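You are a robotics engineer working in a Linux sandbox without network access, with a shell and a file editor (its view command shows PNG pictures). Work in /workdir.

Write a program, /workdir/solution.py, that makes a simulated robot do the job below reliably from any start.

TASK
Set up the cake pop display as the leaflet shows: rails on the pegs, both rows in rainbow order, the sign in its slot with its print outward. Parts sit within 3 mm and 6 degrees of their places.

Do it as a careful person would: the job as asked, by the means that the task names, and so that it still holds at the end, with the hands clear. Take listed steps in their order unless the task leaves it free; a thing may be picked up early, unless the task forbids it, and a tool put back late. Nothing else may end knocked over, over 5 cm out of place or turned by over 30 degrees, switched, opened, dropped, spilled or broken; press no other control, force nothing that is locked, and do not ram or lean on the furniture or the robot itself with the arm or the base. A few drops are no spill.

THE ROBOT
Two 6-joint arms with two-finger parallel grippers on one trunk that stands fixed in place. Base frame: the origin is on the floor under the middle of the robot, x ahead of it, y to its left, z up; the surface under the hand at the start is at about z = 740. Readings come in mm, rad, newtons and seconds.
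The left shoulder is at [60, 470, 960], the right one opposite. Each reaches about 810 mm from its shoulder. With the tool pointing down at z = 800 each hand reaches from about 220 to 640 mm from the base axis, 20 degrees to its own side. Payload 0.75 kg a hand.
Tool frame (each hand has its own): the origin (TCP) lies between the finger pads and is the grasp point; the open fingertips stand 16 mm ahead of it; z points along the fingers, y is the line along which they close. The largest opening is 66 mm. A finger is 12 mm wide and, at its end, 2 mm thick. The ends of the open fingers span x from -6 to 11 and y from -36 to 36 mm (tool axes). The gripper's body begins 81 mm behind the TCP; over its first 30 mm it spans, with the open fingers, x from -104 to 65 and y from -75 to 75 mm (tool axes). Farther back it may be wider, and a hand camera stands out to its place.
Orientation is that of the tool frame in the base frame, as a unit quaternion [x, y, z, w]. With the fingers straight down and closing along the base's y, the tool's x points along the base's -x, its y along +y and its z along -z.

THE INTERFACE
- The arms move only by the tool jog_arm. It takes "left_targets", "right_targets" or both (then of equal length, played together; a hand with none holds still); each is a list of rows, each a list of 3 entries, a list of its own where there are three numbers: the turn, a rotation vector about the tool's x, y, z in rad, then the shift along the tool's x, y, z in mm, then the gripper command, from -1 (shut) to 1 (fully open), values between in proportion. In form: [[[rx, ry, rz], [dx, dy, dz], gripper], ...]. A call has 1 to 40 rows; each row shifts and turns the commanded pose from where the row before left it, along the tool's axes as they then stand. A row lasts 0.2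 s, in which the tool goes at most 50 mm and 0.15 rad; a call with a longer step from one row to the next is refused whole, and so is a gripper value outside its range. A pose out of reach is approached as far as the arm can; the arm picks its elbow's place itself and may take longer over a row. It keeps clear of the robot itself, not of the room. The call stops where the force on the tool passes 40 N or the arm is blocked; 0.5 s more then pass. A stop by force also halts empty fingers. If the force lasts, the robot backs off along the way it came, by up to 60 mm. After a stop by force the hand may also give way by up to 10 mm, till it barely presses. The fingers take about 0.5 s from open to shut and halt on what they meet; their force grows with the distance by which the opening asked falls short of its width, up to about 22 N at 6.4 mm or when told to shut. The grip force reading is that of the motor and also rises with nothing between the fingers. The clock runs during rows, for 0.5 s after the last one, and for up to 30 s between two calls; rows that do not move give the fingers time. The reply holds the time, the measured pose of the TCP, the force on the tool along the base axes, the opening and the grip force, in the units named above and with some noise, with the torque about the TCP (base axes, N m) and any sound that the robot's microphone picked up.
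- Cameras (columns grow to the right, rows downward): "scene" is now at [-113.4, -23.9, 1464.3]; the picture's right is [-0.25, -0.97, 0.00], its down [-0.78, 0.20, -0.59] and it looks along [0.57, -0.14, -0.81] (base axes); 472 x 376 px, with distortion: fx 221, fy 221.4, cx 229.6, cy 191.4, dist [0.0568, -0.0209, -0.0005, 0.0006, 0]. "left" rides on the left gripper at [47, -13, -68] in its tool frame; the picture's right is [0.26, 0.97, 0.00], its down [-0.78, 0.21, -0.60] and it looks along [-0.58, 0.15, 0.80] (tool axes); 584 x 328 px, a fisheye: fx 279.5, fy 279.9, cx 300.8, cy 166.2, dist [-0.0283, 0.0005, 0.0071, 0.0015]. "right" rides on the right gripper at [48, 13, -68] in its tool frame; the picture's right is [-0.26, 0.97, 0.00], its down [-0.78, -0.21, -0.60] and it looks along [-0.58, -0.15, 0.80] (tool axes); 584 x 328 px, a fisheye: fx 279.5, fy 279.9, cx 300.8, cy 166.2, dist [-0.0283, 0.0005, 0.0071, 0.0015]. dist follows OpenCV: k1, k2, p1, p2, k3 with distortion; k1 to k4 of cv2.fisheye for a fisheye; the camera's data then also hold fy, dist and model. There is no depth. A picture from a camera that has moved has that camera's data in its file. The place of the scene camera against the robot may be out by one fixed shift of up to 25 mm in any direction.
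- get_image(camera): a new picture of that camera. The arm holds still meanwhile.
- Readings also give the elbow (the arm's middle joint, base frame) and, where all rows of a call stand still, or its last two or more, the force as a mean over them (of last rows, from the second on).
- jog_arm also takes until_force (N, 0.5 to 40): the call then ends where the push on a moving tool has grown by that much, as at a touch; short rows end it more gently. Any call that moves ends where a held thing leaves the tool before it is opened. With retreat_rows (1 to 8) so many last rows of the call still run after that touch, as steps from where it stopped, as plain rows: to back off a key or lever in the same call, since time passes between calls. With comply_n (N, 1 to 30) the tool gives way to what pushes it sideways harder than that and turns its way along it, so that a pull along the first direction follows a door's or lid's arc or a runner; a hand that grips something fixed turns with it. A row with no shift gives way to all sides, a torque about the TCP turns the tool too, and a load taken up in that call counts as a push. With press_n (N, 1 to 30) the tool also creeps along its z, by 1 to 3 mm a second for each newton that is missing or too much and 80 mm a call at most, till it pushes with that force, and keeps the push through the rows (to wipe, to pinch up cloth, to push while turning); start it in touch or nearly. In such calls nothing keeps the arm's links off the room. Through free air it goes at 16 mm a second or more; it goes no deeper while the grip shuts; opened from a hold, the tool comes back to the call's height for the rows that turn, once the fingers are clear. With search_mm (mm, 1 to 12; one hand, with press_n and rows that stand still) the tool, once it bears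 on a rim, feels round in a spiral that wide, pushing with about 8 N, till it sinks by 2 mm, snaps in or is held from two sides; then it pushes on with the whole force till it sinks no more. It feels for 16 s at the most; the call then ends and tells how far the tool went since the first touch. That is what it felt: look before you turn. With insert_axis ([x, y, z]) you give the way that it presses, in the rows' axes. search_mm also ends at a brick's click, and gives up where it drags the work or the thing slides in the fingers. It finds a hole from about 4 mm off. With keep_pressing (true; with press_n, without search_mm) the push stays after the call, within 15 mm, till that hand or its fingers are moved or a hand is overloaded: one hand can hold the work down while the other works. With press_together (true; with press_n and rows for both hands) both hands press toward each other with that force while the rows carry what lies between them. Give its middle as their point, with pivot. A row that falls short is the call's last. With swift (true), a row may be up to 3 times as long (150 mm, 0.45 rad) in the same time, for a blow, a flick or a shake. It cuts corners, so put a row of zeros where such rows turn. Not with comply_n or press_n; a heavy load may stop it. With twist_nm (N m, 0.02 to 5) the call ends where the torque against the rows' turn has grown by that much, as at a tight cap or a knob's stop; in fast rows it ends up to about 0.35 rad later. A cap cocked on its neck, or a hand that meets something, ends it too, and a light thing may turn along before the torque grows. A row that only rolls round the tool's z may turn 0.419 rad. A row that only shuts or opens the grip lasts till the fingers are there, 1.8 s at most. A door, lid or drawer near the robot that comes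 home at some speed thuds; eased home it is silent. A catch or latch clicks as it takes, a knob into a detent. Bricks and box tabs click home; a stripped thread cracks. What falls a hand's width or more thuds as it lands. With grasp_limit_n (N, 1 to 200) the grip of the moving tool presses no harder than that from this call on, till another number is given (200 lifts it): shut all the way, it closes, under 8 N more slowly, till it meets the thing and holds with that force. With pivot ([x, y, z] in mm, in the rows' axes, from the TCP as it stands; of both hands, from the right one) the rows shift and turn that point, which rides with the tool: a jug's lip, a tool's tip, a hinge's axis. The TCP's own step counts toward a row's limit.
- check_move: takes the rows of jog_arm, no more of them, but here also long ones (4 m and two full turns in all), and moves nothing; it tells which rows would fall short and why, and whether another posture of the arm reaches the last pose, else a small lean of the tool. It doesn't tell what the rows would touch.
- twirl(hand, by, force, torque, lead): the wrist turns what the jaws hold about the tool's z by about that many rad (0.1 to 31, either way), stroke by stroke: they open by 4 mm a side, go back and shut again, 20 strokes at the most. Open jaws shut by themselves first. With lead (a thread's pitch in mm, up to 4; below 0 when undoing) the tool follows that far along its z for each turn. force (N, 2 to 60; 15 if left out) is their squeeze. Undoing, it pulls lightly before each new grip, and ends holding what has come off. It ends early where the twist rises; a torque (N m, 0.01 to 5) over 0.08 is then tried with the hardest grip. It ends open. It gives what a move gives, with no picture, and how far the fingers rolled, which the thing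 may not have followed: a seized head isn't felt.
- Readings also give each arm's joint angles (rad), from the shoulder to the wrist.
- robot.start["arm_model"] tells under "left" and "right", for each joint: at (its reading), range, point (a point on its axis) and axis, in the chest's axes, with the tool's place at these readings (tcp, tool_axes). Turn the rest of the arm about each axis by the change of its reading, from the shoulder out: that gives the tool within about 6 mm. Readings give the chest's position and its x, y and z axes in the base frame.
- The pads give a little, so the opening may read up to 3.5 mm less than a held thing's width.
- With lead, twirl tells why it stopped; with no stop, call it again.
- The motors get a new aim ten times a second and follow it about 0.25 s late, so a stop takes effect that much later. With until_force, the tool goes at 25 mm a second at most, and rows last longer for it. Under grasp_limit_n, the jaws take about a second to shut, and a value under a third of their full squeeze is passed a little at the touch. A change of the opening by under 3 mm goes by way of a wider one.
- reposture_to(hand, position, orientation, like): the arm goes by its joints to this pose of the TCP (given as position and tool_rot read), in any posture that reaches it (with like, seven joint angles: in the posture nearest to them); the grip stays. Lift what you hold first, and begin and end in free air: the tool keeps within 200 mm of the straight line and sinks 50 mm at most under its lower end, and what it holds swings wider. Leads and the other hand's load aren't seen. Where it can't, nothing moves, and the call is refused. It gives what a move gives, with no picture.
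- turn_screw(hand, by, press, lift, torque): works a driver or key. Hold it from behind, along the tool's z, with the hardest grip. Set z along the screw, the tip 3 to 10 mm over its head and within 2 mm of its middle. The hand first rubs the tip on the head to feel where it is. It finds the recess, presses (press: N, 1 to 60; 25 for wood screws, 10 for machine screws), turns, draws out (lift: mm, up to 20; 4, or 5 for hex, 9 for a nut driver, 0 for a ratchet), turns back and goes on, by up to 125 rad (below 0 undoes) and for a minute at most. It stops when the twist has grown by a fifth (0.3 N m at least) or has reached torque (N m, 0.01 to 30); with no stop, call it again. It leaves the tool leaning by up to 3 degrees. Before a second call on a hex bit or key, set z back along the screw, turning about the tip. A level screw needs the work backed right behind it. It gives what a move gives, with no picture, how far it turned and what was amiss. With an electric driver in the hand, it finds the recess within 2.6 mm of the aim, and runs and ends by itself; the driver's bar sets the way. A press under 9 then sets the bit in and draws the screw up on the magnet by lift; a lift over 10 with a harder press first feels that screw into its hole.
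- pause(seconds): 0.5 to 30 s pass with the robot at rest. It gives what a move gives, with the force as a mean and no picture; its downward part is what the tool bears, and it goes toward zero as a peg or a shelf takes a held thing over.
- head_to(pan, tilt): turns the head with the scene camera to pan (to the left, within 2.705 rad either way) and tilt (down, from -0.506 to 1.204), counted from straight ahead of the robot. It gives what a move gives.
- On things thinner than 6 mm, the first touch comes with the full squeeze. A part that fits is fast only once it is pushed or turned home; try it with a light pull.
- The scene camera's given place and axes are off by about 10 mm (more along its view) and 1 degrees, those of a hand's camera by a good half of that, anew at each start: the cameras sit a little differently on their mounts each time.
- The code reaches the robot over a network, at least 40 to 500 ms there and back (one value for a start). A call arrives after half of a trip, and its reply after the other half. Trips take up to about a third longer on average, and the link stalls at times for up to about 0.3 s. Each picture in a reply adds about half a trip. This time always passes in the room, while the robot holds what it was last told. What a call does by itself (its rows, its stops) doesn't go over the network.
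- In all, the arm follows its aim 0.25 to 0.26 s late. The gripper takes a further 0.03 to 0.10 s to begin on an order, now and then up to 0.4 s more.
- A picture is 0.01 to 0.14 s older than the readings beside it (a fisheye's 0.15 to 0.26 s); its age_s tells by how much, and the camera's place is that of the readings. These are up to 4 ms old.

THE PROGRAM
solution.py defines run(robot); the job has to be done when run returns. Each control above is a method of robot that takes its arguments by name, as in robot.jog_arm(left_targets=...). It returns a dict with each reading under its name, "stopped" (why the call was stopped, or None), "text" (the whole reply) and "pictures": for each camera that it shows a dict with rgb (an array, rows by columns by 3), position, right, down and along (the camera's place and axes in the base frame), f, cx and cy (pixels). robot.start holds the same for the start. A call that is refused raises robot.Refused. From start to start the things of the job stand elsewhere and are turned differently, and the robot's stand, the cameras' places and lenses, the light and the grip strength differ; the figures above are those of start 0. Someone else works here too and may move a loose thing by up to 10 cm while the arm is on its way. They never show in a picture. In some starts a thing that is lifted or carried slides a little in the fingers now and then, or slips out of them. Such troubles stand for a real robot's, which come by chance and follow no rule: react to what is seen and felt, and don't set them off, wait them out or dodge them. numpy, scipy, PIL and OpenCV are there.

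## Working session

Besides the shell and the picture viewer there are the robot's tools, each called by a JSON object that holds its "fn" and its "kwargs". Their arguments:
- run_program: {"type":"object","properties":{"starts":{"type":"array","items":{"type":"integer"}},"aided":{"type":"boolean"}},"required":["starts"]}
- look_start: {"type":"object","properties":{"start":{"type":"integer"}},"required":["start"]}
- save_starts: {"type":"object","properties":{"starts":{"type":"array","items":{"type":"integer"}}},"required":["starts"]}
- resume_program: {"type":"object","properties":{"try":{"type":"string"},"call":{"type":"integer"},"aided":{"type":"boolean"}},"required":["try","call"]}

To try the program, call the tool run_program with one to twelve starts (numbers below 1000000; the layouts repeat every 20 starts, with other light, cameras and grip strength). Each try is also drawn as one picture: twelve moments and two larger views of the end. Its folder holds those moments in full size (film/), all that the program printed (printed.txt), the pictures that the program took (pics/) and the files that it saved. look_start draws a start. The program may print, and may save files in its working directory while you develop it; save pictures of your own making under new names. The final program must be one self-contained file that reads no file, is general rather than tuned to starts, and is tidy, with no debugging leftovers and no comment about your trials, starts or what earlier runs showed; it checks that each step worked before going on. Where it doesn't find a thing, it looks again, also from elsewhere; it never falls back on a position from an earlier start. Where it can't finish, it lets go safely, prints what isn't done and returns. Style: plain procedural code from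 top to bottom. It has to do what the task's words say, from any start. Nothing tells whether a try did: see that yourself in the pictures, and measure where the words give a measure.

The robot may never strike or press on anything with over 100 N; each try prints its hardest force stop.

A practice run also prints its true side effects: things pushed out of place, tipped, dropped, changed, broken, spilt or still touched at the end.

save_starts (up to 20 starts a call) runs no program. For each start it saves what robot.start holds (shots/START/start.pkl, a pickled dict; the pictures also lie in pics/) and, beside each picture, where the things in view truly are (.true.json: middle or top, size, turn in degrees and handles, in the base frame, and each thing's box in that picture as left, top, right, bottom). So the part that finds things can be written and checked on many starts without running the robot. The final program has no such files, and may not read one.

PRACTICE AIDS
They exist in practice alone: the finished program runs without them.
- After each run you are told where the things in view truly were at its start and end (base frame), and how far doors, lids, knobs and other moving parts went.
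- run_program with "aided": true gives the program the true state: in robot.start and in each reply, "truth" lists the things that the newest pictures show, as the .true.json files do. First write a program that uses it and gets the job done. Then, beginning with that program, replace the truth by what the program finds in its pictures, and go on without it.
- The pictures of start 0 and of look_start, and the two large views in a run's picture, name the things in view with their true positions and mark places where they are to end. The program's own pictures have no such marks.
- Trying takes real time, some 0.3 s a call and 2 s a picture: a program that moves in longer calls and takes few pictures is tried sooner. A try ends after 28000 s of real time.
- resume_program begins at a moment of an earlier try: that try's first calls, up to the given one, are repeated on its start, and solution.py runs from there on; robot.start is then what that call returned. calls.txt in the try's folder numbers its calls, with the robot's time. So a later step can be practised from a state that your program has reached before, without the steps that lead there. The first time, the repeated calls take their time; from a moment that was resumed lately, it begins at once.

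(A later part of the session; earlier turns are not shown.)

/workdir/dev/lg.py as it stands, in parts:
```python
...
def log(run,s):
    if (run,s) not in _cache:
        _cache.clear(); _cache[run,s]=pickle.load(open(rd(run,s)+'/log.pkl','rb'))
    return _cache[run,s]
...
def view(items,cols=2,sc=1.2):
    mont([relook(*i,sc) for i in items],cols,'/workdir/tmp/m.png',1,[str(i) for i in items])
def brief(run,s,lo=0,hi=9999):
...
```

{"fn": "run_program", "kwargs": {"starts": [26,40,42,43,44,45,47,51,55,57,59,50]}}

```text
start 26: the program ran to its end; ended at 561 s after 467 calls; force stops 0; side effects: none; picture: runs/012_start26/film.png
truly, at the start (base frame, mm): stepped display stand middle [496.0, -34.0, 794.0], turned -91.0 degrees; wooden rail middle [370.0, -33.0, 761.0], turned -91.0 degrees; wooden rail middle [302.0, -32.0, 761.0], turned -91.0 degrees; red cake pop middle [418.0, 199.0, 806.0], turned -91.0 degrees; orange cake pop middle [418.0, 260.0, 806.0], turned -91.0 degrees; yellow cake pop middle [538.0, 199.0, 806.0], turned -91.0 degrees; green cake pop middle [478.0, 257.0, 806.0], turned -91.0 degrees; blue cake pop middle [478.0, 200.0, 806.0], turned -91.0 degrees; purple cake pop middle [538.0, 256.0, 806.0], turned -91.0 degrees; red cake pop middle [472.0, -264.0, 805.0], turned -91.0 degrees; orange cake pop middle [471.0, -324.0, 805.0], turned -91.0 degrees; yellow cake pop middle [531.0, -266.0, 805.0], turned -91.0 degrees; green cake pop middle [531.0, -325.0, 805.0], turned -91.0 degrees; blue cake pop middle [412.0, -264.0, 805.0], turned -91.0 degrees; purple cake pop middle [411.0, -324.0, 805.0], turned -91.0 degrees; name sign middle [314.0, -304.0, 774.0], turned -91.0 degrees
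truly, at the end (base frame, mm): stepped display stand middle [496.0, -34.0, 794.0], turned -91.0 degrees; wooden rail middle [542.0, -35.0, 837.0], turned -91.0 degrees; wooden rail middle [484.0, -34.0, 795.0], turned -91.0 degrees; red cake pop middle [544.0, 78.0, 881.0], turned -49.0 degrees; orange cake pop middle [542.0, 31.0, 881.0], turned -156.0 degrees; yellow cake pop middle [486.0, -9.0, 839.0], turned -133.0 degrees; green cake pop middle [485.0, -56.0, 839.0], turned -154.0 degrees; blue cake pop middle [484.0, -105.0, 839.0], turned -141.0 degrees; purple cake pop middle [484.0, -150.0, 839.0], turned -124.0 degrees; red cake pop middle [484.0, 83.0, 839.0], turned -41.0 degrees; orange cake pop middle [486.0, 37.0, 839.0], turned -27.0 degrees; yellow cake pop middle [540.0, -10.0, 881.0], turned -11.0 degrees; green cake pop middle [543.0, -56.0, 881.0], turned 0.0 degrees; blue cake pop middle [541.0, -101.0, 881.0], turned -68.0 degrees; purple cake pop middle [538.0, -153.0, 881.0], turned -64.0 degrees; name sign middle [440.0, -33.0, 773.0], turned -91.0 degrees
t 560.3 calls 467 cpu 52

start 40: the program ran to its end; ended at 531 s after 474 calls; force stops 0; side effects: none; picture: runs/012_start40/film.png
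truly, at the start (base frame, mm): stepped display stand middle [488.0, -50.0, 794.0], turned -88.0 degrees; wooden rail middle [362.0, -54.0, 760.0], turned -88.0 degrees; wooden rail middle [294.0, -56.0, 760.0], turned -88.0 degrees; red cake pop middle [396.0, 181.0, 805.0], turned -88.0 degrees; orange cake pop middle [394.0, 241.0, 805.0], turned -88.0 degrees; yellow cake pop middle [517.0, 185.0, 805.0], turned -88.0 degrees; green cake pop middle [454.0, 243.0, 805.0], turned -88.0 degrees; blue cake pop middle [456.0, 183.0, 805.0], turned -88.0 degrees; purple cake pop middle [514.0, 245.0, 805.0], turned -88.0 degrees; red cake pop middle [471.0, -281.0, 805.0], turned -88.0 degrees; orange cake pop middle [473.0, -341.0, 805.0], turned -88.0 degrees; yellow cake pop middle [531.0, -279.0, 805.0], turned -88.0 degrees; green cake pop middle [533.0, -339.0, 805.0], turned -88.0 degrees; blue cake pop middle [411.0, -283.0, 805.0], turned -88.0 degrees; purple cake pop middle [413.0, -343.0, 805.0], turned -88.0 degrees; name sign middle [319.0, -327.0, 774.0], turned -88.0 degrees
truly, at the end (base frame, mm): stepped display stand middle [488.0, -50.0, 794.0], turned -88.0 degrees; wooden rail middle [534.0, -49.0, 836.0], turned -88.0 degrees; wooden rail middle [476.0, -51.0, 794.0], turned -88.0 degrees; red cake pop middle [531.0, 68.0, 880.0], turned -129.0 degrees; orange cake pop middle [534.0, 18.0, 880.0], turned -128.0 degrees; yellow cake pop middle [477.0, -29.0, 838.0], turned -136.0 degrees; green cake pop middle [475.0, -76.0, 838.0], turned -136.0 degrees; blue cake pop middle [478.0, -122.0, 838.0], turned -159.0 degrees; purple cake pop middle [482.0, -163.0, 838.0], turned 178.0 degrees; red cake pop middle [474.0, 62.0, 838.0], turned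 -46.0 degrees; orange cake pop middle [474.0, 16.0, 838.0], turned -45.0 degrees; yellow cake pop middle [535.0, -23.0, 880.0], turned -6.0 degrees; green cake pop middle [532.0, -74.0, 880.0], turned 25.0 degrees; blue cake pop middle [539.0, -115.0, 880.0], turned -73.0 degrees; purple cake pop middle [537.0, -166.0, 880.0], turned -76.0 degrees; name sign middle [319.0, -327.0, 774.0], turned -88.0 degrees
Looking again: the left arm stopped: stopped in row 2 (left hand): the held thing left the tool; the commanded pose is now the measured one
Looking again: pop yellow 1 has left the fingers
t 530.6 calls 474 cpu 54

start 42: the program ran to its end; ended at 650 s after 621 calls; force stops 0; side effects: none; picture: runs/012_start42/film.png
truly, at the start (base frame, mm): stepped display stand middle [495.0, -39.0, 794.0], turned -90.0 degrees; wooden rail middle [369.0, -40.0, 761.0], turned -90.0 degrees; wooden rail middle [301.0, -40.0, 761.0], turned -90.0 degrees; red cake pop middle [412.0, 194.0, 806.0], turned -90.0 degrees; orange cake pop middle [412.0, 254.0, 806.0], turned -90.0 degrees; yellow cake pop middle [532.0, 195.0, 806.0], turned -90.0 degrees; green cake pop middle [471.0, 253.0, 806.0], turned -90.0 degrees; blue cake pop middle [472.0, 195.0, 806.0], turned -90.0 degrees; purple cake pop middle [532.0, 252.0, 806.0], turned -90.0 degrees; red cake pop middle [475.0, -269.0, 805.0], turned -90.0 degrees; orange cake pop middle [476.0, -329.0, 805.0], turned -90.0 degrees; yellow cake pop middle [535.0, -269.0, 805.0], turned -90.0 degrees; green cake pop middle [536.0, -329.0, 805.0], turned -90.0 degrees; blue cake pop middle [415.0, -270.0, 805.0], turned -90.0 degrees; purple cake pop middle [416.0, -330.0, 805.0], turned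 -90.0 degrees; name sign middle [319.0, -312.0, 774.0], turned -90.0 degrees
truly, at the end (base frame, mm): stepped display stand middle [495.0, -39.0, 794.0], turned -90.0 degrees; wooden rail middle [540.0, -39.0, 837.0], turned -89.0 degrees; wooden rail middle [482.0, -39.0, 795.0], turned -90.0 degrees; red cake pop middle [541.0, 77.0, 881.0], turned -133.0 degrees; orange cake pop middle [542.0, 28.0, 881.0], turned -132.0 degrees; yellow cake pop middle [482.0, -19.0, 839.0], turned -112.0 degrees; green cake pop middle [481.0, -64.0, 839.0], turned -131.0 degrees; blue cake pop middle [484.0, -110.0, 839.0], turned -144.0 degrees; purple cake pop middle [483.0, -152.0, 838.0], turned -22.0 degrees; red cake pop middle [480.0, 78.0, 839.0], turned -24.0 degrees; orange cake pop middle [482.0, 27.0, 839.0], turned -28.0 degrees; yellow cake pop middle [538.0, -14.0, 881.0], turned -11.0 degrees; green cake pop middle [542.0, -60.0, 881.0], turned 2.0 degrees; blue cake pop middle [542.0, -105.0, 881.0], turned -60.0 degrees; purple cake pop middle [539.0, -156.0, 880.0], turned -62.0 degrees; name sign middle [439.0, -39.0, 773.0], turned -90.0 degrees
Looking again: rail 2 not seen where expected
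Looking again: the stick of pop yellow 2 can't be made out
t 649.4 calls 621 cpu 74

start 43: the program ran to its end; ended at 28 s after 17 calls; force stops 0; side effects: none; picture: runs/012_start43/film.png
truly, at the start (base frame, mm): stepped display stand middle [493.0, -53.0, 794.0], turned -87.0 degrees; wooden rail middle [367.0, -59.0, 760.0], turned -87.0 degrees; wooden rail middle [299.0, -62.0, 760.0], turned -87.0 degrees; red cake pop middle [398.0, 177.0, 805.0], turned -87.0 degrees; orange cake pop middle [395.0, 237.0, 805.0], turned -87.0 degrees; yellow cake pop middle [518.0, 182.0, 805.0], turned -87.0 degrees; green cake pop middle [455.0, 239.0, 805.0], turned -87.0 degrees; blue cake pop middle [458.0, 179.0, 805.0], turned -87.0 degrees; purple cake pop middle [515.0, 242.0, 805.0], turned -87.0 degrees; red cake pop middle [479.0, -284.0, 805.0], turned -87.0 degrees; orange cake pop middle [482.0, -344.0, 805.0], turned -87.0 degrees; yellow cake pop middle [539.0, -281.0, 805.0], turned -87.0 degrees; green cake pop middle [542.0, -341.0, 805.0], turned -87.0 degrees; blue cake pop middle [419.0, -287.0, 805.0], turned -87.0 degrees; purple cake pop middle [422.0, -347.0, 805.0], turned -87.0 degrees; name sign middle [328.0, -333.0, 774.0], turned -87.0 degrees
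truly, at the end (base frame, mm): stepped display stand middle [493.0, -53.0, 794.0], turned -87.0 degrees; wooden rail middle [367.0, -59.0, 760.0], turned -87.0 degrees; wooden rail middle [301.0, -61.0, 760.0], turned -87.0 degrees; red cake pop middle [398.0, 177.0, 805.0], turned -87.0 degrees; orange cake pop middle [395.0, 237.0, 805.0], turned -87.0 degrees; yellow cake pop middle [518.0, 182.0, 805.0], turned -87.0 degrees; green cake pop middle [455.0, 239.0, 805.0], turned -87.0 degrees; blue cake pop middle [458.0, 179.0, 805.0], turned -87.0 degrees; purple cake pop middle [515.0, 242.0, 805.0], turned -87.0 degrees; red cake pop middle [479.0, -284.0, 805.0], turned -87.0 degrees; orange cake pop middle [482.0, -344.0, 805.0], turned -87.0 degrees; yellow cake pop middle [539.0, -281.0, 805.0], turned -87.0 degrees; green cake pop middle [542.0, -341.0, 805.0], turned -87.0 degrees; blue cake pop middle [419.0, -287.0, 805.0], turned -87.0 degrees; purple cake pop middle [422.0, -347.0, 805.0], turned -87.0 degrees; name sign middle [328.0, -333.0, 774.0], turned -87.0 degrees
Looking again: rail 2 has left the fingers
t 25.7 calls 17 cpu 5

start 44: the program ran to its end; ended at 721 s after 565 calls; force stops 0; side effects: none; picture: runs/012_start44/film.png
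truly, at the start (base frame, mm): stepped display stand middle [494.0, -52.0, 794.0], turned -88.0 degrees; wooden rail middle [368.0, -56.0, 760.0], turned -88.0 degrees; wooden rail middle [300.0, -59.0, 760.0], turned -88.0 degrees; red cake pop middle [402.0, 178.0, 805.0], turned -88.0 degrees; orange cake pop middle [400.0, 238.0, 805.0], turned -88.0 degrees; yellow cake pop middle [522.0, 182.0, 805.0], turned -88.0 degrees; green cake pop middle [460.0, 240.0, 805.0], turned -88.0 degrees; blue cake pop middle [462.0, 180.0, 805.0], turned -88.0 degrees; purple cake pop middle [520.0, 242.0, 805.0], turned -88.0 degrees; red cake pop middle [477.0, -284.0, 805.0], turned -88.0 degrees; orange cake pop middle [479.0, -344.0, 805.0], turned -88.0 degrees; yellow cake pop middle [537.0, -282.0, 805.0], turned -88.0 degrees; green cake pop middle [539.0, -342.0, 805.0], turned -88.0 degrees; blue cake pop middle [417.0, -286.0, 805.0], turned -88.0 degrees; purple cake pop middle [419.0, -345.0, 805.0], turned -88.0 degrees; name sign middle [325.0, -330.0, 774.0], turned -88.0 degrees
truly, at the end (base frame, mm): stepped display stand middle [494.0, -52.0, 794.0], turned -88.0 degrees; wooden rail middle [539.0, -51.0, 836.0], turned -88.0 degrees; wooden rail middle [482.0, -53.0, 794.0], turned -88.0 degrees; red cake pop middle [538.0, 62.0, 880.0], turned -129.0 degrees; orange cake pop middle [538.0, 16.0, 880.0], turned -140.0 degrees; yellow cake pop middle [480.0, -28.0, 838.0], turned -126.0 degrees; green cake pop middle [481.0, -79.0, 838.0], turned -151.0 degrees; blue cake pop middle [482.0, -125.0, 838.0], turned -156.0 degrees; purple cake pop middle [488.0, -170.0, 838.0], turned -68.0 degrees; red cake pop middle [476.0, 60.0, 838.0], turned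 -32.0 degrees; orange cake pop middle [481.0, 18.0, 838.0], turned -44.0 degrees; yellow cake pop middle [540.0, -26.0, 880.0], turned -8.0 degrees; green cake pop middle [542.0, -76.0, 880.0], turned 2.0 degrees; blue cake pop middle [544.0, -123.0, 880.0], turned -66.0 degrees; purple cake pop middle [545.0, -168.0, 880.0], turned -59.0 degrees; name sign middle [438.0, -54.0, 773.0], turned -88.0 degrees
Looking again: rail 1 not seen where expected
t 719.7 calls 565 cpu 65

start 45: the program ran to its end; ended at 814 s after 640 calls; force stops 0; side effects: none; picture: runs/012_start45/film.png
truly, at the start (base frame, mm): stepped display stand middle [489.0, -30.0, 794.0], turned -90.0 degrees; wooden rail middle [363.0, -30.0, 761.0], turned -90.0 degrees; wooden rail middle [295.0, -30.0, 761.0], turned -90.0 degrees; red cake pop middle [408.0, 201.0, 806.0], turned -90.0 degrees; orange cake pop middle [408.0, 263.0, 806.0], turned -90.0 degrees; yellow cake pop middle [528.0, 202.0, 806.0], turned -90.0 degrees; green cake pop middle [468.0, 261.0, 806.0], turned -90.0 degrees; blue cake pop middle [468.0, 201.0, 806.0], turned -90.0 degrees; purple cake pop middle [528.0, 261.0, 806.0], turned -90.0 degrees; red cake pop middle [468.0, -261.0, 805.0], turned -90.0 degrees; orange cake pop middle [468.0, -321.0, 805.0], turned -90.0 degrees; yellow cake pop middle [528.0, -261.0, 805.0], turned -90.0 degrees; green cake pop middle [528.0, -320.0, 805.0], turned -90.0 degrees; blue cake pop middle [408.0, -261.0, 805.0], turned -90.0 degrees; purple cake pop middle [408.0, -321.0, 805.0], turned -90.0 degrees; name sign middle [311.0, -302.0, 774.0], turned -90.0 degrees
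truly, at the end (base frame, mm): stepped display stand middle [489.0, -30.0, 794.0], turned -90.0 degrees; wooden rail middle [534.0, -30.0, 837.0], turned -90.0 degrees; wooden rail middle [477.0, -30.0, 795.0], turned -90.0 degrees; red cake pop middle [533.0, 87.0, 881.0], turned -134.0 degrees; orange cake pop middle [535.0, 41.0, 881.0], turned -132.0 degrees; yellow cake pop middle [479.0, -4.0, 839.0], turned -111.0 degrees; green cake pop middle [479.0, -51.0, 839.0], turned -124.0 degrees; blue cake pop middle [478.0, -101.0, 839.0], turned -142.0 degrees; purple cake pop middle [477.0, -143.0, 839.0], turned -34.0 degrees; red cake pop middle [478.0, 87.0, 839.0], turned -42.0 degrees; orange cake pop middle [479.0, 38.0, 839.0], turned -37.0 degrees; yellow cake pop middle [532.0, -9.0, 881.0], turned 3.0 degrees; green cake pop middle [536.0, -55.0, 881.0], turned 4.0 degrees; blue cake pop middle [537.0, -96.0, 881.0], turned -67.0 degrees; purple cake pop middle [537.0, -143.0, 881.0], turned -62.0 degrees; name sign middle [433.0, -29.0, 773.0], turned -90.0 degrees
t 812.5 calls 640 cpu 79

start 47: the program ran to its end; ended at 574 s after 479 calls; force stops 1, the hardest at 40 N; side effects: none; picture: runs/012_start47/film.png
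truly, at the start (base frame, mm): stepped display stand middle [489.0, -30.0, 794.0], turned -90.0 degrees; wooden rail middle [363.0, -30.0, 761.0], turned -90.0 degrees; wooden rail middle [295.0, -30.0, 761.0], turned -90.0 degrees; red cake pop middle [408.0, 201.0, 806.0], turned -90.0 degrees; orange cake pop middle [408.0, 263.0, 806.0], turned -90.0 degrees; yellow cake pop middle [528.0, 202.0, 806.0], turned -90.0 degrees; green cake pop middle [468.0, 260.0, 806.0], turned -90.0 degrees; blue cake pop middle [468.0, 200.0, 806.0], turned -90.0 degrees; purple cake pop middle [528.0, 260.0, 806.0], turned -90.0 degrees; red cake pop middle [468.0, -261.0, 805.0], turned -90.0 degrees; orange cake pop middle [468.0, -321.0, 805.0], turned -90.0 degrees; yellow cake pop middle [528.0, -261.0, 805.0], turned -90.0 degrees; green cake pop middle [528.0, -321.0, 805.0], turned -90.0 degrees; blue cake pop middle [408.0, -261.0, 805.0], turned -90.0 degrees; purple cake pop middle [408.0, -321.0, 805.0], turned -90.0 degrees; name sign middle [311.0, -302.0, 774.0], turned -90.0 degrees
truly, at the end (base frame, mm): stepped display stand middle [488.0, -28.0, 794.0], turned -90.0 degrees; wooden rail middle [534.0, -29.0, 837.0], turned -90.0 degrees; wooden rail middle [453.0, -30.0, 788.0], turned -81.0 degrees; red cake pop middle [533.0, 88.0, 881.0], turned -123.0 degrees; orange cake pop middle [537.0, 38.0, 881.0], turned -93.0 degrees; yellow cake pop middle [447.0, -3.0, 830.0], turned -118.0 degrees; green cake pop middle [456.0, -48.0, 832.0], turned -136.0 degrees; blue cake pop middle [462.0, -94.0, 835.0], turned -118.0 degrees; purple cake pop middle [473.0, -138.0, 837.0], turned -82.0 degrees; red cake pop middle [437.0, 87.0, 825.0], turned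 -34.0 degrees; orange cake pop middle [445.0, 40.0, 828.0], turned -58.0 degrees; yellow cake pop middle [537.0, -8.0, 881.0], turned -11.0 degrees; green cake pop middle [536.0, -54.0, 881.0], turned 2.0 degrees; blue cake pop middle [536.0, -95.0, 880.0], turned -68.0 degrees; purple cake pop middle [536.0, -147.0, 880.0], turned -65.0 degrees; name sign middle [311.0, -302.0, 774.0], turned -90.0 degrees
Looking again: the left arm stopped: stopped in row 5 (left hand): the force on the tool passed its limit at 40 N (the readings are from after the stop); the commanded pose is now the measured one
Looking again: the left arm stopped: stopped in row 3 (left hand): the held thing left the tool; the commanded pose is now the measured one
Looking again: pop orange 2 has left the fingers
t 573.1 calls 479 cpu 56

start 51: the program ran to its end; ended at 557 s after 457 calls; force stops 0; side effects: none; picture: runs/012_start51/film.png
truly, at the start (base frame, mm): stepped display stand middle [489.0, -48.0, 794.0], turned -89.0 degrees; wooden rail middle [363.0, -49.0, 760.0], turned -89.0 degrees; wooden rail middle [295.0, -50.0, 760.0], turned -89.0 degrees; red cake pop middle [402.0, 185.0, 805.0], turned -90.0 degrees; orange cake pop middle [402.0, 245.0, 805.0], turned -89.0 degrees; yellow cake pop middle [523.0, 186.0, 805.0], turned -89.0 degrees; green cake pop middle [462.0, 245.0, 805.0], turned -89.0 degrees; blue cake pop middle [462.0, 185.0, 805.0], turned -89.0 degrees; purple cake pop middle [522.0, 246.0, 805.0], turned -89.0 degrees; red cake pop middle [467.0, -279.0, 805.0], turned -89.0 degrees; orange cake pop middle [467.0, -339.0, 805.0], turned -90.0 degrees; yellow cake pop middle [527.0, -278.0, 805.0], turned -89.0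 degrees; green cake pop middle [527.0, -338.0, 805.0], turned -89.0 degrees; blue cake pop middle [407.0, -279.0, 805.0], turned -89.0 degrees; purple cake pop middle [407.0, -339.0, 805.0], turned -90.0 degrees; name sign middle [314.0, -322.0, 774.0], turned -89.0 degrees
truly, at the end (base frame, mm): stepped display stand middle [488.0, -52.0, 794.0], turned -89.0 degrees; wooden rail middle [534.0, -51.0, 836.0], turned -89.0 degrees; wooden rail middle [463.0, -53.0, 794.0], turned -94.0 degrees; red cake pop middle [534.0, 62.0, 880.0], turned -50.0 degrees; orange cake pop middle [535.0, 15.0, 880.0], turned -61.0 degrees; yellow cake pop middle [523.0, 186.0, 805.0], turned -90.0 degrees; green cake pop middle [462.0, 245.0, 805.0], turned -89.0 degrees; blue cake pop middle [462.0, 185.0, 805.0], turned -89.0 degrees; purple cake pop middle [479.0, -103.0, 801.0], turned 39.0 degrees; red cake pop middle [467.0, -279.0, 805.0], turned -89.0 degrees; orange cake pop middle [467.0, -339.0, 805.0], turned -90.0 degrees; yellow cake pop middle [535.0, -26.0, 880.0], turned 0.0 degrees; green cake pop middle [535.0, -72.0, 880.0], turned 11.0 degrees; blue cake pop middle [537.0, -121.0, 880.0], turned -37.0 degrees; purple cake pop middle [533.0, -164.0, 880.0], turned -66.0 degrees; name sign middle [314.0, -322.0, 774.0], turned -89.0 degrees
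Looking again: the right arm stopped: stopped in row 5 (right hand): the held thing left the tool; the commanded pose is now the measured one
Looking again: pop purple 1 has left the fingers
t 555.8 calls 457 cpu 49

start 55: the program ran to its end; ended at 680 s after 588 calls; force stops 0; side effects: none; picture: runs/012_start55/film.png
truly, at the start (base frame, mm): stepped display stand middle [489.0, -30.0, 794.0], turned -90.0 degrees; wooden rail middle [363.0, -30.0, 761.0], turned -90.0 degrees; wooden rail middle [295.0, -30.0, 761.0], turned -90.0 degrees; red cake pop middle [408.0, 201.0, 806.0], turned -90.0 degrees; orange cake pop middle [408.0, 263.0, 806.0], turned -90.0 degrees; yellow cake pop middle [528.0, 202.0, 806.0], turned -90.0 degrees; green cake pop middle [468.0, 261.0, 806.0], turned -90.0 degrees; blue cake pop middle [468.0, 201.0, 806.0], turned -90.0 degrees; purple cake pop middle [528.0, 261.0, 806.0], turned -90.0 degrees; red cake pop middle [468.0, -261.0, 805.0], turned -90.0 degrees; orange cake pop middle [468.0, -321.0, 805.0], turned -90.0 degrees; yellow cake pop middle [528.0, -261.0, 805.0], turned -90.0 degrees; green cake pop middle [528.0, -320.0, 805.0], turned -90.0 degrees; blue cake pop middle [408.0, -261.0, 805.0], turned -90.0 degrees; purple cake pop middle [408.0, -321.0, 805.0], turned -90.0 degrees; name sign middle [311.0, -302.0, 774.0], turned -90.0 degrees
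truly, at the end (base frame, mm): stepped display stand middle [489.0, -29.0, 794.0], turned -90.0 degrees; wooden rail middle [534.0, -30.0, 837.0], turned -90.0 degrees; wooden rail middle [477.0, -29.0, 795.0], turned -90.0 degrees; red cake pop middle [532.0, 83.0, 881.0], turned -126.0 degrees; orange cake pop middle [532.0, 41.0, 881.0], turned -131.0 degrees; yellow cake pop middle [479.0, -9.0, 839.0], turned -153.0 degrees; green cake pop middle [476.0, -55.0, 839.0], turned -159.0 degrees; blue cake pop middle [475.0, -100.0, 839.0], turned -132.0 degrees; purple cake pop middle [479.0, -142.0, 839.0], turned -20.0 degrees; red cake pop middle [474.0, 83.0, 839.0], turned -38.0 degrees; orange cake pop middle [478.0, 37.0, 839.0], turned -34.0 degrees; yellow cake pop middle [532.0, -5.0, 881.0], turned 1.0 degrees; green cake pop middle [536.0, -55.0, 881.0], turned 3.0 degrees; blue cake pop middle [537.0, -101.0, 881.0], turned -67.0 degrees; purple cake pop middle [532.0, -147.0, 881.0], turned -61.0 degrees; name sign middle [433.0, -29.0, 773.0], turned -90.0 degrees
t 679.0 calls 588 cpu 68

start 57: the program ran to its end; ended at 458 s after 427 calls; force stops 0; side effects: none; picture: runs/012_start57/film.png
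truly, at the start (base frame, mm): stepped display stand middle [496.0, -51.0, 794.0], turned -89.0 degrees; wooden rail middle [370.0, -54.0, 760.0], turned -89.0 degrees; wooden rail middle [302.0, -56.0, 760.0], turned -89.0 degrees; red cake pop middle [406.0, 180.0, 805.0], turned -89.0 degrees; orange cake pop middle [405.0, 240.0, 805.0], turned -89.0 degrees; yellow cake pop middle [527.0, 183.0, 805.0], turned -89.0 degrees; green cake pop middle [465.0, 242.0, 805.0], turned -89.0 degrees; blue cake pop middle [466.0, 182.0, 805.0], turned -89.0 degrees; purple cake pop middle [525.0, 243.0, 805.0], turned -89.0 degrees; red cake pop middle [477.0, -282.0, 805.0], turned -89.0 degrees; orange cake pop middle [478.0, -342.0, 805.0], turned -89.0 degrees; yellow cake pop middle [537.0, -281.0, 805.0], turned -89.0 degrees; green cake pop middle [538.0, -341.0, 805.0], turned -89.0 degrees; blue cake pop middle [417.0, -284.0, 805.0], turned -89.0 degrees; purple cake pop middle [418.0, -344.0, 805.0], turned -89.0 degrees; name sign middle [324.0, -327.0, 774.0], turned -89.0 degrees
truly, at the end (base frame, mm): stepped display stand middle [496.0, -51.0, 794.0], turned -89.0 degrees; wooden rail middle [542.0, -51.0, 836.0], turned -89.0 degrees; wooden rail middle [484.0, -51.0, 794.0], turned -89.0 degrees; red cake pop middle [541.0, 67.0, 880.0], turned -99.0 degrees; orange cake pop middle [543.0, 16.0, 880.0], turned -117.0 degrees; yellow cake pop middle [527.0, 183.0, 805.0], turned -89.0 degrees; green cake pop middle [465.0, 242.0, 805.0], turned -89.0 degrees; blue cake pop middle [466.0, 182.0, 805.0], turned -89.0 degrees; purple cake pop middle [486.0, -164.0, 838.0], turned -37.0 degrees; red cake pop middle [477.0, -282.0, 805.0], turned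 -89.0 degrees; orange cake pop middle [478.0, -342.0, 805.0], turned -89.0 degrees; yellow cake pop middle [540.0, -26.0, 880.0], turned -6.0 degrees; green cake pop middle [544.0, -74.0, 880.0], turned 4.0 degrees; blue cake pop middle [546.0, -117.0, 880.0], turned -66.0 degrees; purple cake pop middle [543.0, -163.0, 880.0], turned -59.0 degrees; name sign middle [324.0, -327.0, 774.0], turned -89.0 degrees
Looking again: rail 1 not seen where expected
Looking again: the right arm stopped: stopped in row 2 (right hand): the held thing left the tool; the commanded pose is now the measured one
Looking again: pop purple 1 has left the fingers
t 457.0 calls 427 cpu 48

start 59: the program ran to its end; ended at 538 s after 457 calls; force stops 0; side effects: none; picture: runs/012_start59/film.png
truly, at the start (base frame, mm): stepped display stand middle [489.0, -30.0, 794.0], turned -90.0 degrees; wooden rail middle [363.0, -30.0, 761.0], turned -90.0 degrees; wooden rail middle [295.0, -30.0, 761.0], turned -90.0 degrees; red cake pop middle [408.0, 201.0, 806.0], turned -90.0 degrees; orange cake pop middle [408.0, 263.0, 806.0], turned -90.0 degrees; yellow cake pop middle [528.0, 202.0, 806.0], turned -90.0 degrees; green cake pop middle [468.0, 260.0, 806.0], turned -90.0 degrees; blue cake pop middle [468.0, 200.0, 806.0], turned -90.0 degrees; purple cake pop middle [528.0, 260.0, 806.0], turned -90.0 degrees; red cake pop middle [468.0, -261.0, 805.0], turned -90.0 degrees; orange cake pop middle [468.0, -321.0, 805.0], turned -90.0 degrees; yellow cake pop middle [528.0, -261.0, 805.0], turned -90.0 degrees; green cake pop middle [528.0, -321.0, 805.0], turned -90.0 degrees; blue cake pop middle [408.0, -261.0, 805.0], turned -90.0 degrees; purple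 cake pop middle [408.0, -321.0, 805.0], turned -90.0 degrees; name sign middle [311.0, -302.0, 774.0], turned -90.0 degrees
truly, at the end (base frame, mm): stepped display stand middle [489.0, -29.0, 795.0], turned -90.0 degrees; wooden rail middle [534.0, -29.0, 837.0], turned -90.0 degrees; wooden rail middle [476.0, -29.0, 795.0], turned -90.0 degrees; red cake pop middle [536.0, 88.0, 881.0], turned -132.0 degrees; orange cake pop middle [536.0, 38.0, 881.0], turned -87.0 degrees; yellow cake pop middle [479.0, -8.0, 839.0], turned -159.0 degrees; green cake pop middle [479.0, -53.0, 839.0], turned -117.0 degrees; blue cake pop middle [474.0, -96.0, 839.0], turned -145.0 degrees; purple cake pop middle [478.0, -146.0, 839.0], turned -13.0 degrees; red cake pop middle [475.0, 89.0, 839.0], turned -26.0 degrees; orange cake pop middle [479.0, 43.0, 839.0], turned -20.0 degrees; yellow cake pop middle [532.0, -8.0, 881.0], turned 2.0 degrees; green cake pop middle [532.0, -51.0, 881.0], turned 2.0 degrees; blue cake pop middle [532.0, -96.0, 881.0], turned -67.0 degrees; purple cake pop middle [537.0, -142.0, 881.0], turned -62.0 degrees; name sign middle [433.0, -29.0, 774.0], turned -90.0 degrees
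t 536.8 calls 457 cpu 53

start 50: the program ran to its end; ended at 887 s after 649 calls; force stops 0; side effects: none; picture: runs/012_start50/film.png
truly, at the start (base frame, mm): stepped display stand middle [489.0, -30.0, 794.0], turned -90.0 degrees; wooden rail middle [363.0, -30.0, 761.0], turned -90.0 degrees; wooden rail middle [295.0, -30.0, 761.0], turned -90.0 degrees; red cake pop middle [408.0, 201.0, 806.0], turned -90.0 degrees; orange cake pop middle [408.0, 263.0, 806.0], turned -90.0 degrees; yellow cake pop middle [528.0, 202.0, 806.0], turned -90.0 degrees; green cake pop middle [468.0, 260.0, 806.0], turned -90.0 degrees; blue cake pop middle [468.0, 200.0, 806.0], turned -90.0 degrees; purple cake pop middle [528.0, 260.0, 806.0], turned -90.0 degrees; red cake pop middle [468.0, -261.0, 805.0], turned -90.0 degrees; orange cake pop middle [468.0, -321.0, 805.0], turned -90.0 degrees; yellow cake pop middle [528.0, -261.0, 805.0], turned -90.0 degrees; green cake pop middle [528.0, -321.0, 805.0], turned -90.0 degrees; blue cake pop middle [408.0, -261.0, 805.0], turned -90.0 degrees; purple cake pop middle [408.0, -321.0, 805.0], turned -90.0 degrees; name sign middle [311.0, -302.0, 774.0], turned -90.0 degrees
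truly, at the end (base frame, mm): stepped display stand middle [489.0, -30.0, 795.0], turned -90.0 degrees; wooden rail middle [535.0, -30.0, 837.0], turned -90.0 degrees; wooden rail middle [476.0, -29.0, 795.0], turned -90.0 degrees; red cake pop middle [532.0, 82.0, 881.0], turned -122.0 degrees; orange cake pop middle [537.0, 36.0, 881.0], turned -119.0 degrees; yellow cake pop middle [522.0, 201.0, 806.0], turned -91.0 degrees; green cake pop middle [467.0, 260.0, 806.0], turned -90.0 degrees; blue cake pop middle [476.0, -96.0, 839.0], turned -157.0 degrees; purple cake pop middle [474.0, -143.0, 839.0], turned -20.0 degrees; red cake pop middle [474.0, 88.0, 839.0], turned -58.0 degrees; orange cake pop middle [469.0, -319.0, 805.0], turned -91.0 degrees; yellow cake pop middle [533.0, -6.0, 881.0], turned 2.0 degrees; green cake pop middle [532.0, -51.0, 881.0], turned -23.0 degrees; blue cake pop middle [537.0, -97.0, 881.0], turned -73.0 degrees; purple cake pop middle [536.0, -148.0, 881.0], turned -68.0 degrees; name sign middle [311.0, -302.0, 774.0], turned -90.0 degrees
Looking again: the left arm stopped: stopped in row 1 (left hand): the held thing left the tool; the commanded pose is now the measured one
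Looking again: pop blue 1 has left the fingers
t 884.9 calls 649 cpu 77
```

```bash
cd /workdir/dev; python - <<'E'
exec(open('lg.py').read())
brief(12,40,440);brief(12,47,440);brief(12,51,425);brief(12,57,400);brief(12,50,615);brief(12,43)
for e in log(12,43):
    if e[2]=='call' and e[3]=='jog_arm' and 11<=e[0]<=14: print(e[0],e[1],e[4],[e[5][k] for k in ('right_position','right_finger_gap','right_gripper_force')])
E
```

```text
40  100/88 L(-0.2,0.6,3.6|17) 100/87 #442bite(4.5,-19.5,3.9) 100/90 L(-0.2,0.6,4.6|23) L(0.4,0.3,5.1|25) 100/90 L(0.2,0.4,5.2|24) 100/87 #448bite(-0.3,-2.7,6.6) 100/90 L(-0.5,0.9,4.3|28) L(-0.5,0.3,5.0|30) 100/91 L(-0.2,-0.0,5.0|33) L(-1.0,0.9,5.0|2) L(-0.3,0.8,4.6|2) L(0.4,-0.5,4.9|4) 100/87 L(0.2,-0.1,4.7|2) 100/86 #458bite(0.7,0.5,6.2) 100/84 #460down(0.6,3.3,-1.6) #460lean(1.2,-0.5,1.5) #461lean(1.2,-3.3,0.6) #462lean(1.3,-2.3,0.7) #463lean(1.0,-2.8,0.7) #464lean(1.2,-2.4,0.6) #465lean(0.7,-2.3,1.0) #467free(-5.3,14.8,14.5) #469lean(4.0,5.5,0.2) [#470 trouble the left arm stopped: stopped in row 2 (left hand): the held thing left the tool; the commanded pose is now the measured one] [#470 trouble pop yellow 1 has left the fingers] [#472 survey [] {'stand': (0.8), 'block 1': (0.94), 'block 2': (0.94), 'rest': (0.86)}] [#474 lost []]
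47  93 G(-0.9,1.6,-0.8) 64 G(-1.0,2.8,-1.4) G(-0.4,-0.3,0.9) 60 G(-0.0,-0.4,0.9) gap27.5 100/76 100/91 L(3.2,1.6,17.0|19) L(0.2,0.3,5.4|18) 100/91 L(0.1,0.7,5.5|18) L(0.3,0.9,4.6|19) L(0.4,-0.0,5.9|19) 100/91 L(0.5,-0.2,5.3|20) 100/91 #459bite(0.3,-0.3,5.4) 100/80 #461down(0.4,1.3,0.3) #461lean(-0.0,2.6,-0.3) #463free(0.7,5.5,0.0) 84 #465seated(0.0,-0.1,-3.1)
#465 t555 pop orange 2->rail 2 69 left g2/52: 93 G(0.3,-1.3,-0.3) 68 G(0.4,-1.0,-1.4) gap27.8 [#473 trouble the left arm stopped: stopped in row 5 (left hand): the force on the tool passed its limit at 40 N (the readings are from after the stop); the commanded pose is now the measured one] [#475 trouble the left arm stopped: stopped in row 3 (left hand): the held thing left the tool; the commanded pose is now the measured one] [#475 trouble pop orange 2 has left the fingers] [#477 survey [] {'stand': (0.53), 'block 1': (0.94), 'block 2': (0.78), 'rest': (0.85)}] [#479 lost ['rail 2', 'pop red 1', 'pop yellow 1', 'pop green 1', 'pop blue 1']]
51  100/88 100/85 L(1.7,2.6,11.4|34) L(1.1,-0.0,5.0|8) L(-0.9,0.1,4.0|3) L(0.7,0.9,4.9|7) L(-1.1,-0.1,4.7|3) L(-0.3,-0.5,5.6|4) 100/90 L(-1.3,-1.4,5.7|8) L(0.8,0.0,4.9|5) L(0.6,0.7,5.1|7) L(-0.6,0.5,5.4|7) 100/91 L(0.3,0.7,5.5|8) 100/86 #439bite(0.1,0.4,10.5) 100/90 #441down(0.8,0.1,-0.0) #441lean(0.4,-0.2,0.0) #442lean(-0.4,-1.8,-0.4) #444free(-0.4,-2.9,-3.9) 61 #446seated(0.0,0.1,-3.5)
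#446 t542 pop purple 1->rail 2 -115 right g0/52: 61 G(-0.4,1.2,0.8) 77 G(-1.1,1.1,-0.1) gap28.3 [#453 trouble the right arm stopped: stopped in row 5 (right hand): the held thing left the tool; the commanded pose is now the measured one] [#453 trouble pop purple 1 has left the fingers] [#455 survey [] {'stand': (0.7), 'block 1': (0.93), 'block 2': (0.89), 'rest': (0.79)}] [#457 lost ['rail 2']]
57  54 G(-0.4,0.1,0.5) 81 G(-0.7,0.3,-1.0) gap27.7 100/92 100/88 L(2.6,1.0,13.4|23) L(-0.6,0.3,5.2|21) L(-0.2,0.3,5.2|23) 100/88 L(-0.5,0.2,4.7|24) 100/82 #414bite(0.3,0.3,7.3) 100/85 #416down(0.4,-0.1,3.5) #416lean(0.6,0.8,-3.5) #417lean(0.0,1.1,-1.9) #418lean(0.6,1.5,0.2) #420free(3.5,3.0,-3.2) #422lean(2.5,5.1,-3.2) [#423 trouble the right arm stopped: stopped in row 2 (right hand): the held thing left the tool; the commanded pose is now the measured one] [#423 trouble pop purple 1 has left the fingers] [#425 survey [] {'stand': (0.89), 'block 1': (0.96), 'block 2': (0.8), 'rest': (0.88)}] [#427 lost []]
50  67 #615seated(-0.0,0.0,2.3)
#615 t837 pop blue 1->rail 2 -69 left g10/52: 70 G(0.4,1.1,0.0) 88 G(0.1,1.5,-0.6) gap28.5 100/90 100/85 L(2.6,-1.5,14.3|23) L(0.7,-0.9,5.0|21) L(-0.8,-1.6,5.0|22) L(-0.1,0.0,5.0|22) 100/84 L(0.2,-0.3,5.0|30) 100/80 #632bite(0.7,-0.9,7.1) 100/76 #634down(0.7,-0.9,-1.5) #634lean(0.7,0.1,1.5) #635lean(0.5,2.6,1.1) #637free(3.3,5.0,-1.7) #639lean(4.9,3.9,-1.3) #640lean(0.6,2.5,1.0) #642free(3.9,4.7,-1.6) #644lean(4.2,3.2,-3.6) [#645 trouble the left arm stopped: stopped in row 1 (left hand): the held thing left the tool; the commanded pose is now the measured one] [#645 trouble pop blue 1 has left the fingers] [#647 survey [] {'stand': (0.83), 'block 1': (0.95), 'block 2': (0.84), 'rest': (0.79)}] [#649 lost ['pop purple 2']]
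43 
#6 t8 rail 2->stand 0 right g2/54: 95 G(-0.7,-0.9,-1.2) 83 G(-0.3,-1.1,-1.3) gap27.3 [#13 trouble rail 2 has left the fingers] [#15 survey [] {'stand': (0.78), 'rail 1': (0.88), 'block 1': (0.95), 'block 2': (0.9), 'rest': (0.81)}] [#17 lost []]
12 20.9 {'right_targets': 2, 'grasp_limit_n': 200} [[297.5, -58.9, 769.4], 27.3, 32.7]
13 22.6 {'right_targets': 4} [[298.0, -59.6, 800.0], 0.0, 25.4]
14 25.7 {'right_targets': 11} [[232.5, -274.5, 1065.5], 65.9, 0.1]
```

```bash
cd /workdir/dev; python - <<'E'
exec(open('lg.py').read())
for s in (26,40,42,44,45,47,51,55,57,59,50):
    out=''
    for e in log(12,s):
        k=e[2]
        if k=='bring': out+=f' |{e[3].replace("pop ","")[:3]}{e[6][0][0]}{e[6][1]}:'
        elif k=='bite': out+='b'
        elif k=='down': out+='d'
        elif k=='free': out+='f'
        elif k=='seek': out+='s'
        elif k=='seated': out+='%.0f'%e[3][:,2].mean()
        elif k=='trouble': out+='T'
    print(s,out)
E
```

```text
26  |rair3:bd-0 |rair7:bd-0 |yelr5:bdf1 |grer5:bdf1 |blur3:bdfff1 |purr1:bdff1 |oral6:bdf-1 |redl3:bdf1 |purl5:bdff0 |purr4:bdf2 |redr7:bdf2 |orar5:bdf-2 |blul10:bdf-2 |grel8:bdf2 |yell6:bdf-2 |sigr0:b0
40  |rair2:bd-0 |rair7:bd-1 |yelr5:bdf-2 |grer3:bdfff2 |blur3:bdff-1 |purr1:bdf2 |oral6:bdf-2 |redl4:bdf2 |purl4:bdf-3 |purr5:bdf-3 |redr7:bdff1 |orar5:sbdf-2 |blul10:bdf-2 |grel8:bdf1 |yell6:bbbbdfTT
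42  |rair2:T |rair14:bd-0 |rair7:bd-0 |yelr5:bdf-2 |grer5:bdf1 |blur3:bdf-3 |purr1:bdff2 |oral6:bdf0 |redl4:bdf2 |purl5:bdf-3 |purr4:bbdf1 |redr7:bdf2 |orar5:bdfff-2 |blul10:bdf-2 |grel8:bbdf0 |yell6:bbssTbdfff-3 |sigr0:bbbb1
44  |rair2:bd-0 |rair7:T |rair7:bd-0 |yelr5:bdf-2 |grer5:bdf1 |blur3:bdfff-2 |purr1:bdf1 |oral6:bdf-2 |redl4:bdf0 |purl3:bdf-4 |purr6:bdff-4 |purr0:bdff-5 |purr0:bdf-5 |purr0:bdf-3 |redr7:bdf2 |orar5:bdf-1 |blul10:bbdf-2 |grel8:bdf-2 |yell6:bdf-0 |sigr0:b1
45  |rair3:bd-0 |rair7:bd-0 |yelr5:bdf2 |grer5:bdf2 |blur3:bdff1 |purr1:bdf-1 |oral6:bdff3 |redl4:bdf3 |purl3:bdf-3 |purr4:bdf-3 |purr0:ssbdf-4 |purr0:bdf-4 |purr0:bdf3 |purr0:sbdf-4 |purr0:bdf4 |purr0:bdf-4 |purr0:bdf3 |redr7:bdf2 |orar5:bdf-2 |blul10:bdf-2 |grel8:bdf1 |yell6:bdfff-2 |sigr5:b1
47  |rair3:bd-0 |rair7:bd-1 |yelr5:bdf-2 |grer5:bdf0 |blur3:bbdf-0 |purr1:bdff2 |oral5:bdf-1 |redl4:bdfff3 |purl9:bdff-0 |blul10:bdff-2 |grel6:bdf2 |yell4:bdf-2 |redr7:bdf2 |orar5:bdf-3 |oral4:bdf-3 |oral2:TTT
51  |rair2:bd-1 |rair6:bd-1 |yelr5:bdf-2 |grer3:bdf1 |blur1:bdf4 |blur3:bdf-3 |purr1:bdf2 |oral5:bdf-1 |redl3:bdf4 |redl6:bdf0 |purl3:bdf-3 |purr4:bdf-4 |purr0:bdf-4 |purr0:bdf-4 |purr0:bdf-4 |purr0:bdf-4 |purr0:TT
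55  |rair3:bbbd-0 |rair7:bd-1 |yelr5:bbbdf-2 |grer5:bdf1 |blur3:bdf2 |purr1:bdf1 |oral6:bdf2 |redl4:bdff3 |redl4:bdf2 |purl3:bdf-4 |purr4:bdf1 |redr7:bbdf2 |orar5:bbdf-2 |blul10:bdf-2 |grel6:bdf0 |yell4:bdf1 |sigr0:b1
57  |rair2:bd-0 |rair7:T |rair7:bd-1 |yelr5:bdf-1 |grer5:bdf1 |blur3:bdf-2 |purr1:bdf1 |oral8:bdf-0 |redl6:bdfff0 |purl3:bdf-2 |purr4:bdf-4 |purr0:bdff-4 |purr0:bdf-4 |purr0:bdff-4 |purr0:bdfTT
59  |rair3:bd-0 |rair7:bd-1 |yelr5:bdf-1 |grer5:bdf1 |blur3:bdff-2 |purr1:bdff1 |oral5:bdf-2 |redl4:bdf2 |purl3:bdf-4 |purr4:bdf3 |redr7:bdf2 |orar5:bdf-2 |blul10:bdf0 |grel8:bdf2 |yell4:bdf-2 |sigr0:b1
50  |rair3:bd-0 |rair7:bd-0 |yelr5:bdf-1 |grer3:bbdf3 |grer3:bdf2 |blur3:bdf-2 |purr1:bdff1 |oral6:bdf-1 |redl4:bdf1 |purl3:bdf-3 |purr4:bdf-4 |purr0:sssssssbdf-5 |purr0:bdff-4 |purr0:bssssssbdff-4 |purr0:sbdf-2 |redr7:bdff3 |redl1:bdfff2 |blul10:bdffTT
```

```bash
cd /workdir/dev; python - <<'E'
exec(open('lg.py').read())
it=[]
for s,ks in((44,(2,8,10)),(45,(3,7,12))):
    S=[e for e in log(12,s) if e[2]=='seated']
    for k in ks: print(s,S[k][0],S[k][3],S[k][4]);it.append((12,s,S[k][0]))
view(it,3,0.95)
E
```

```text
44 91 [[ 0.  -0.  -1.9]] [-0.02 -0.01  0.  ]
44 255 [[ 0.   0.  -3.5]] [ 0.02 -0.01 -0.  ]
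44 326 [[ 0.  -0.2 -4.8]] [-0.04 -0.03  0.  ]
45 113 [[-0.   0.   2.1]] [ 0.03  0.01 -0.  ]
45 229 [[-0.   0.   2.7]] [-0.03  0.01 -0.  ]
45 363 [[-0.1 -0.   3.3]] [0.02 0.01 0.  ]
```

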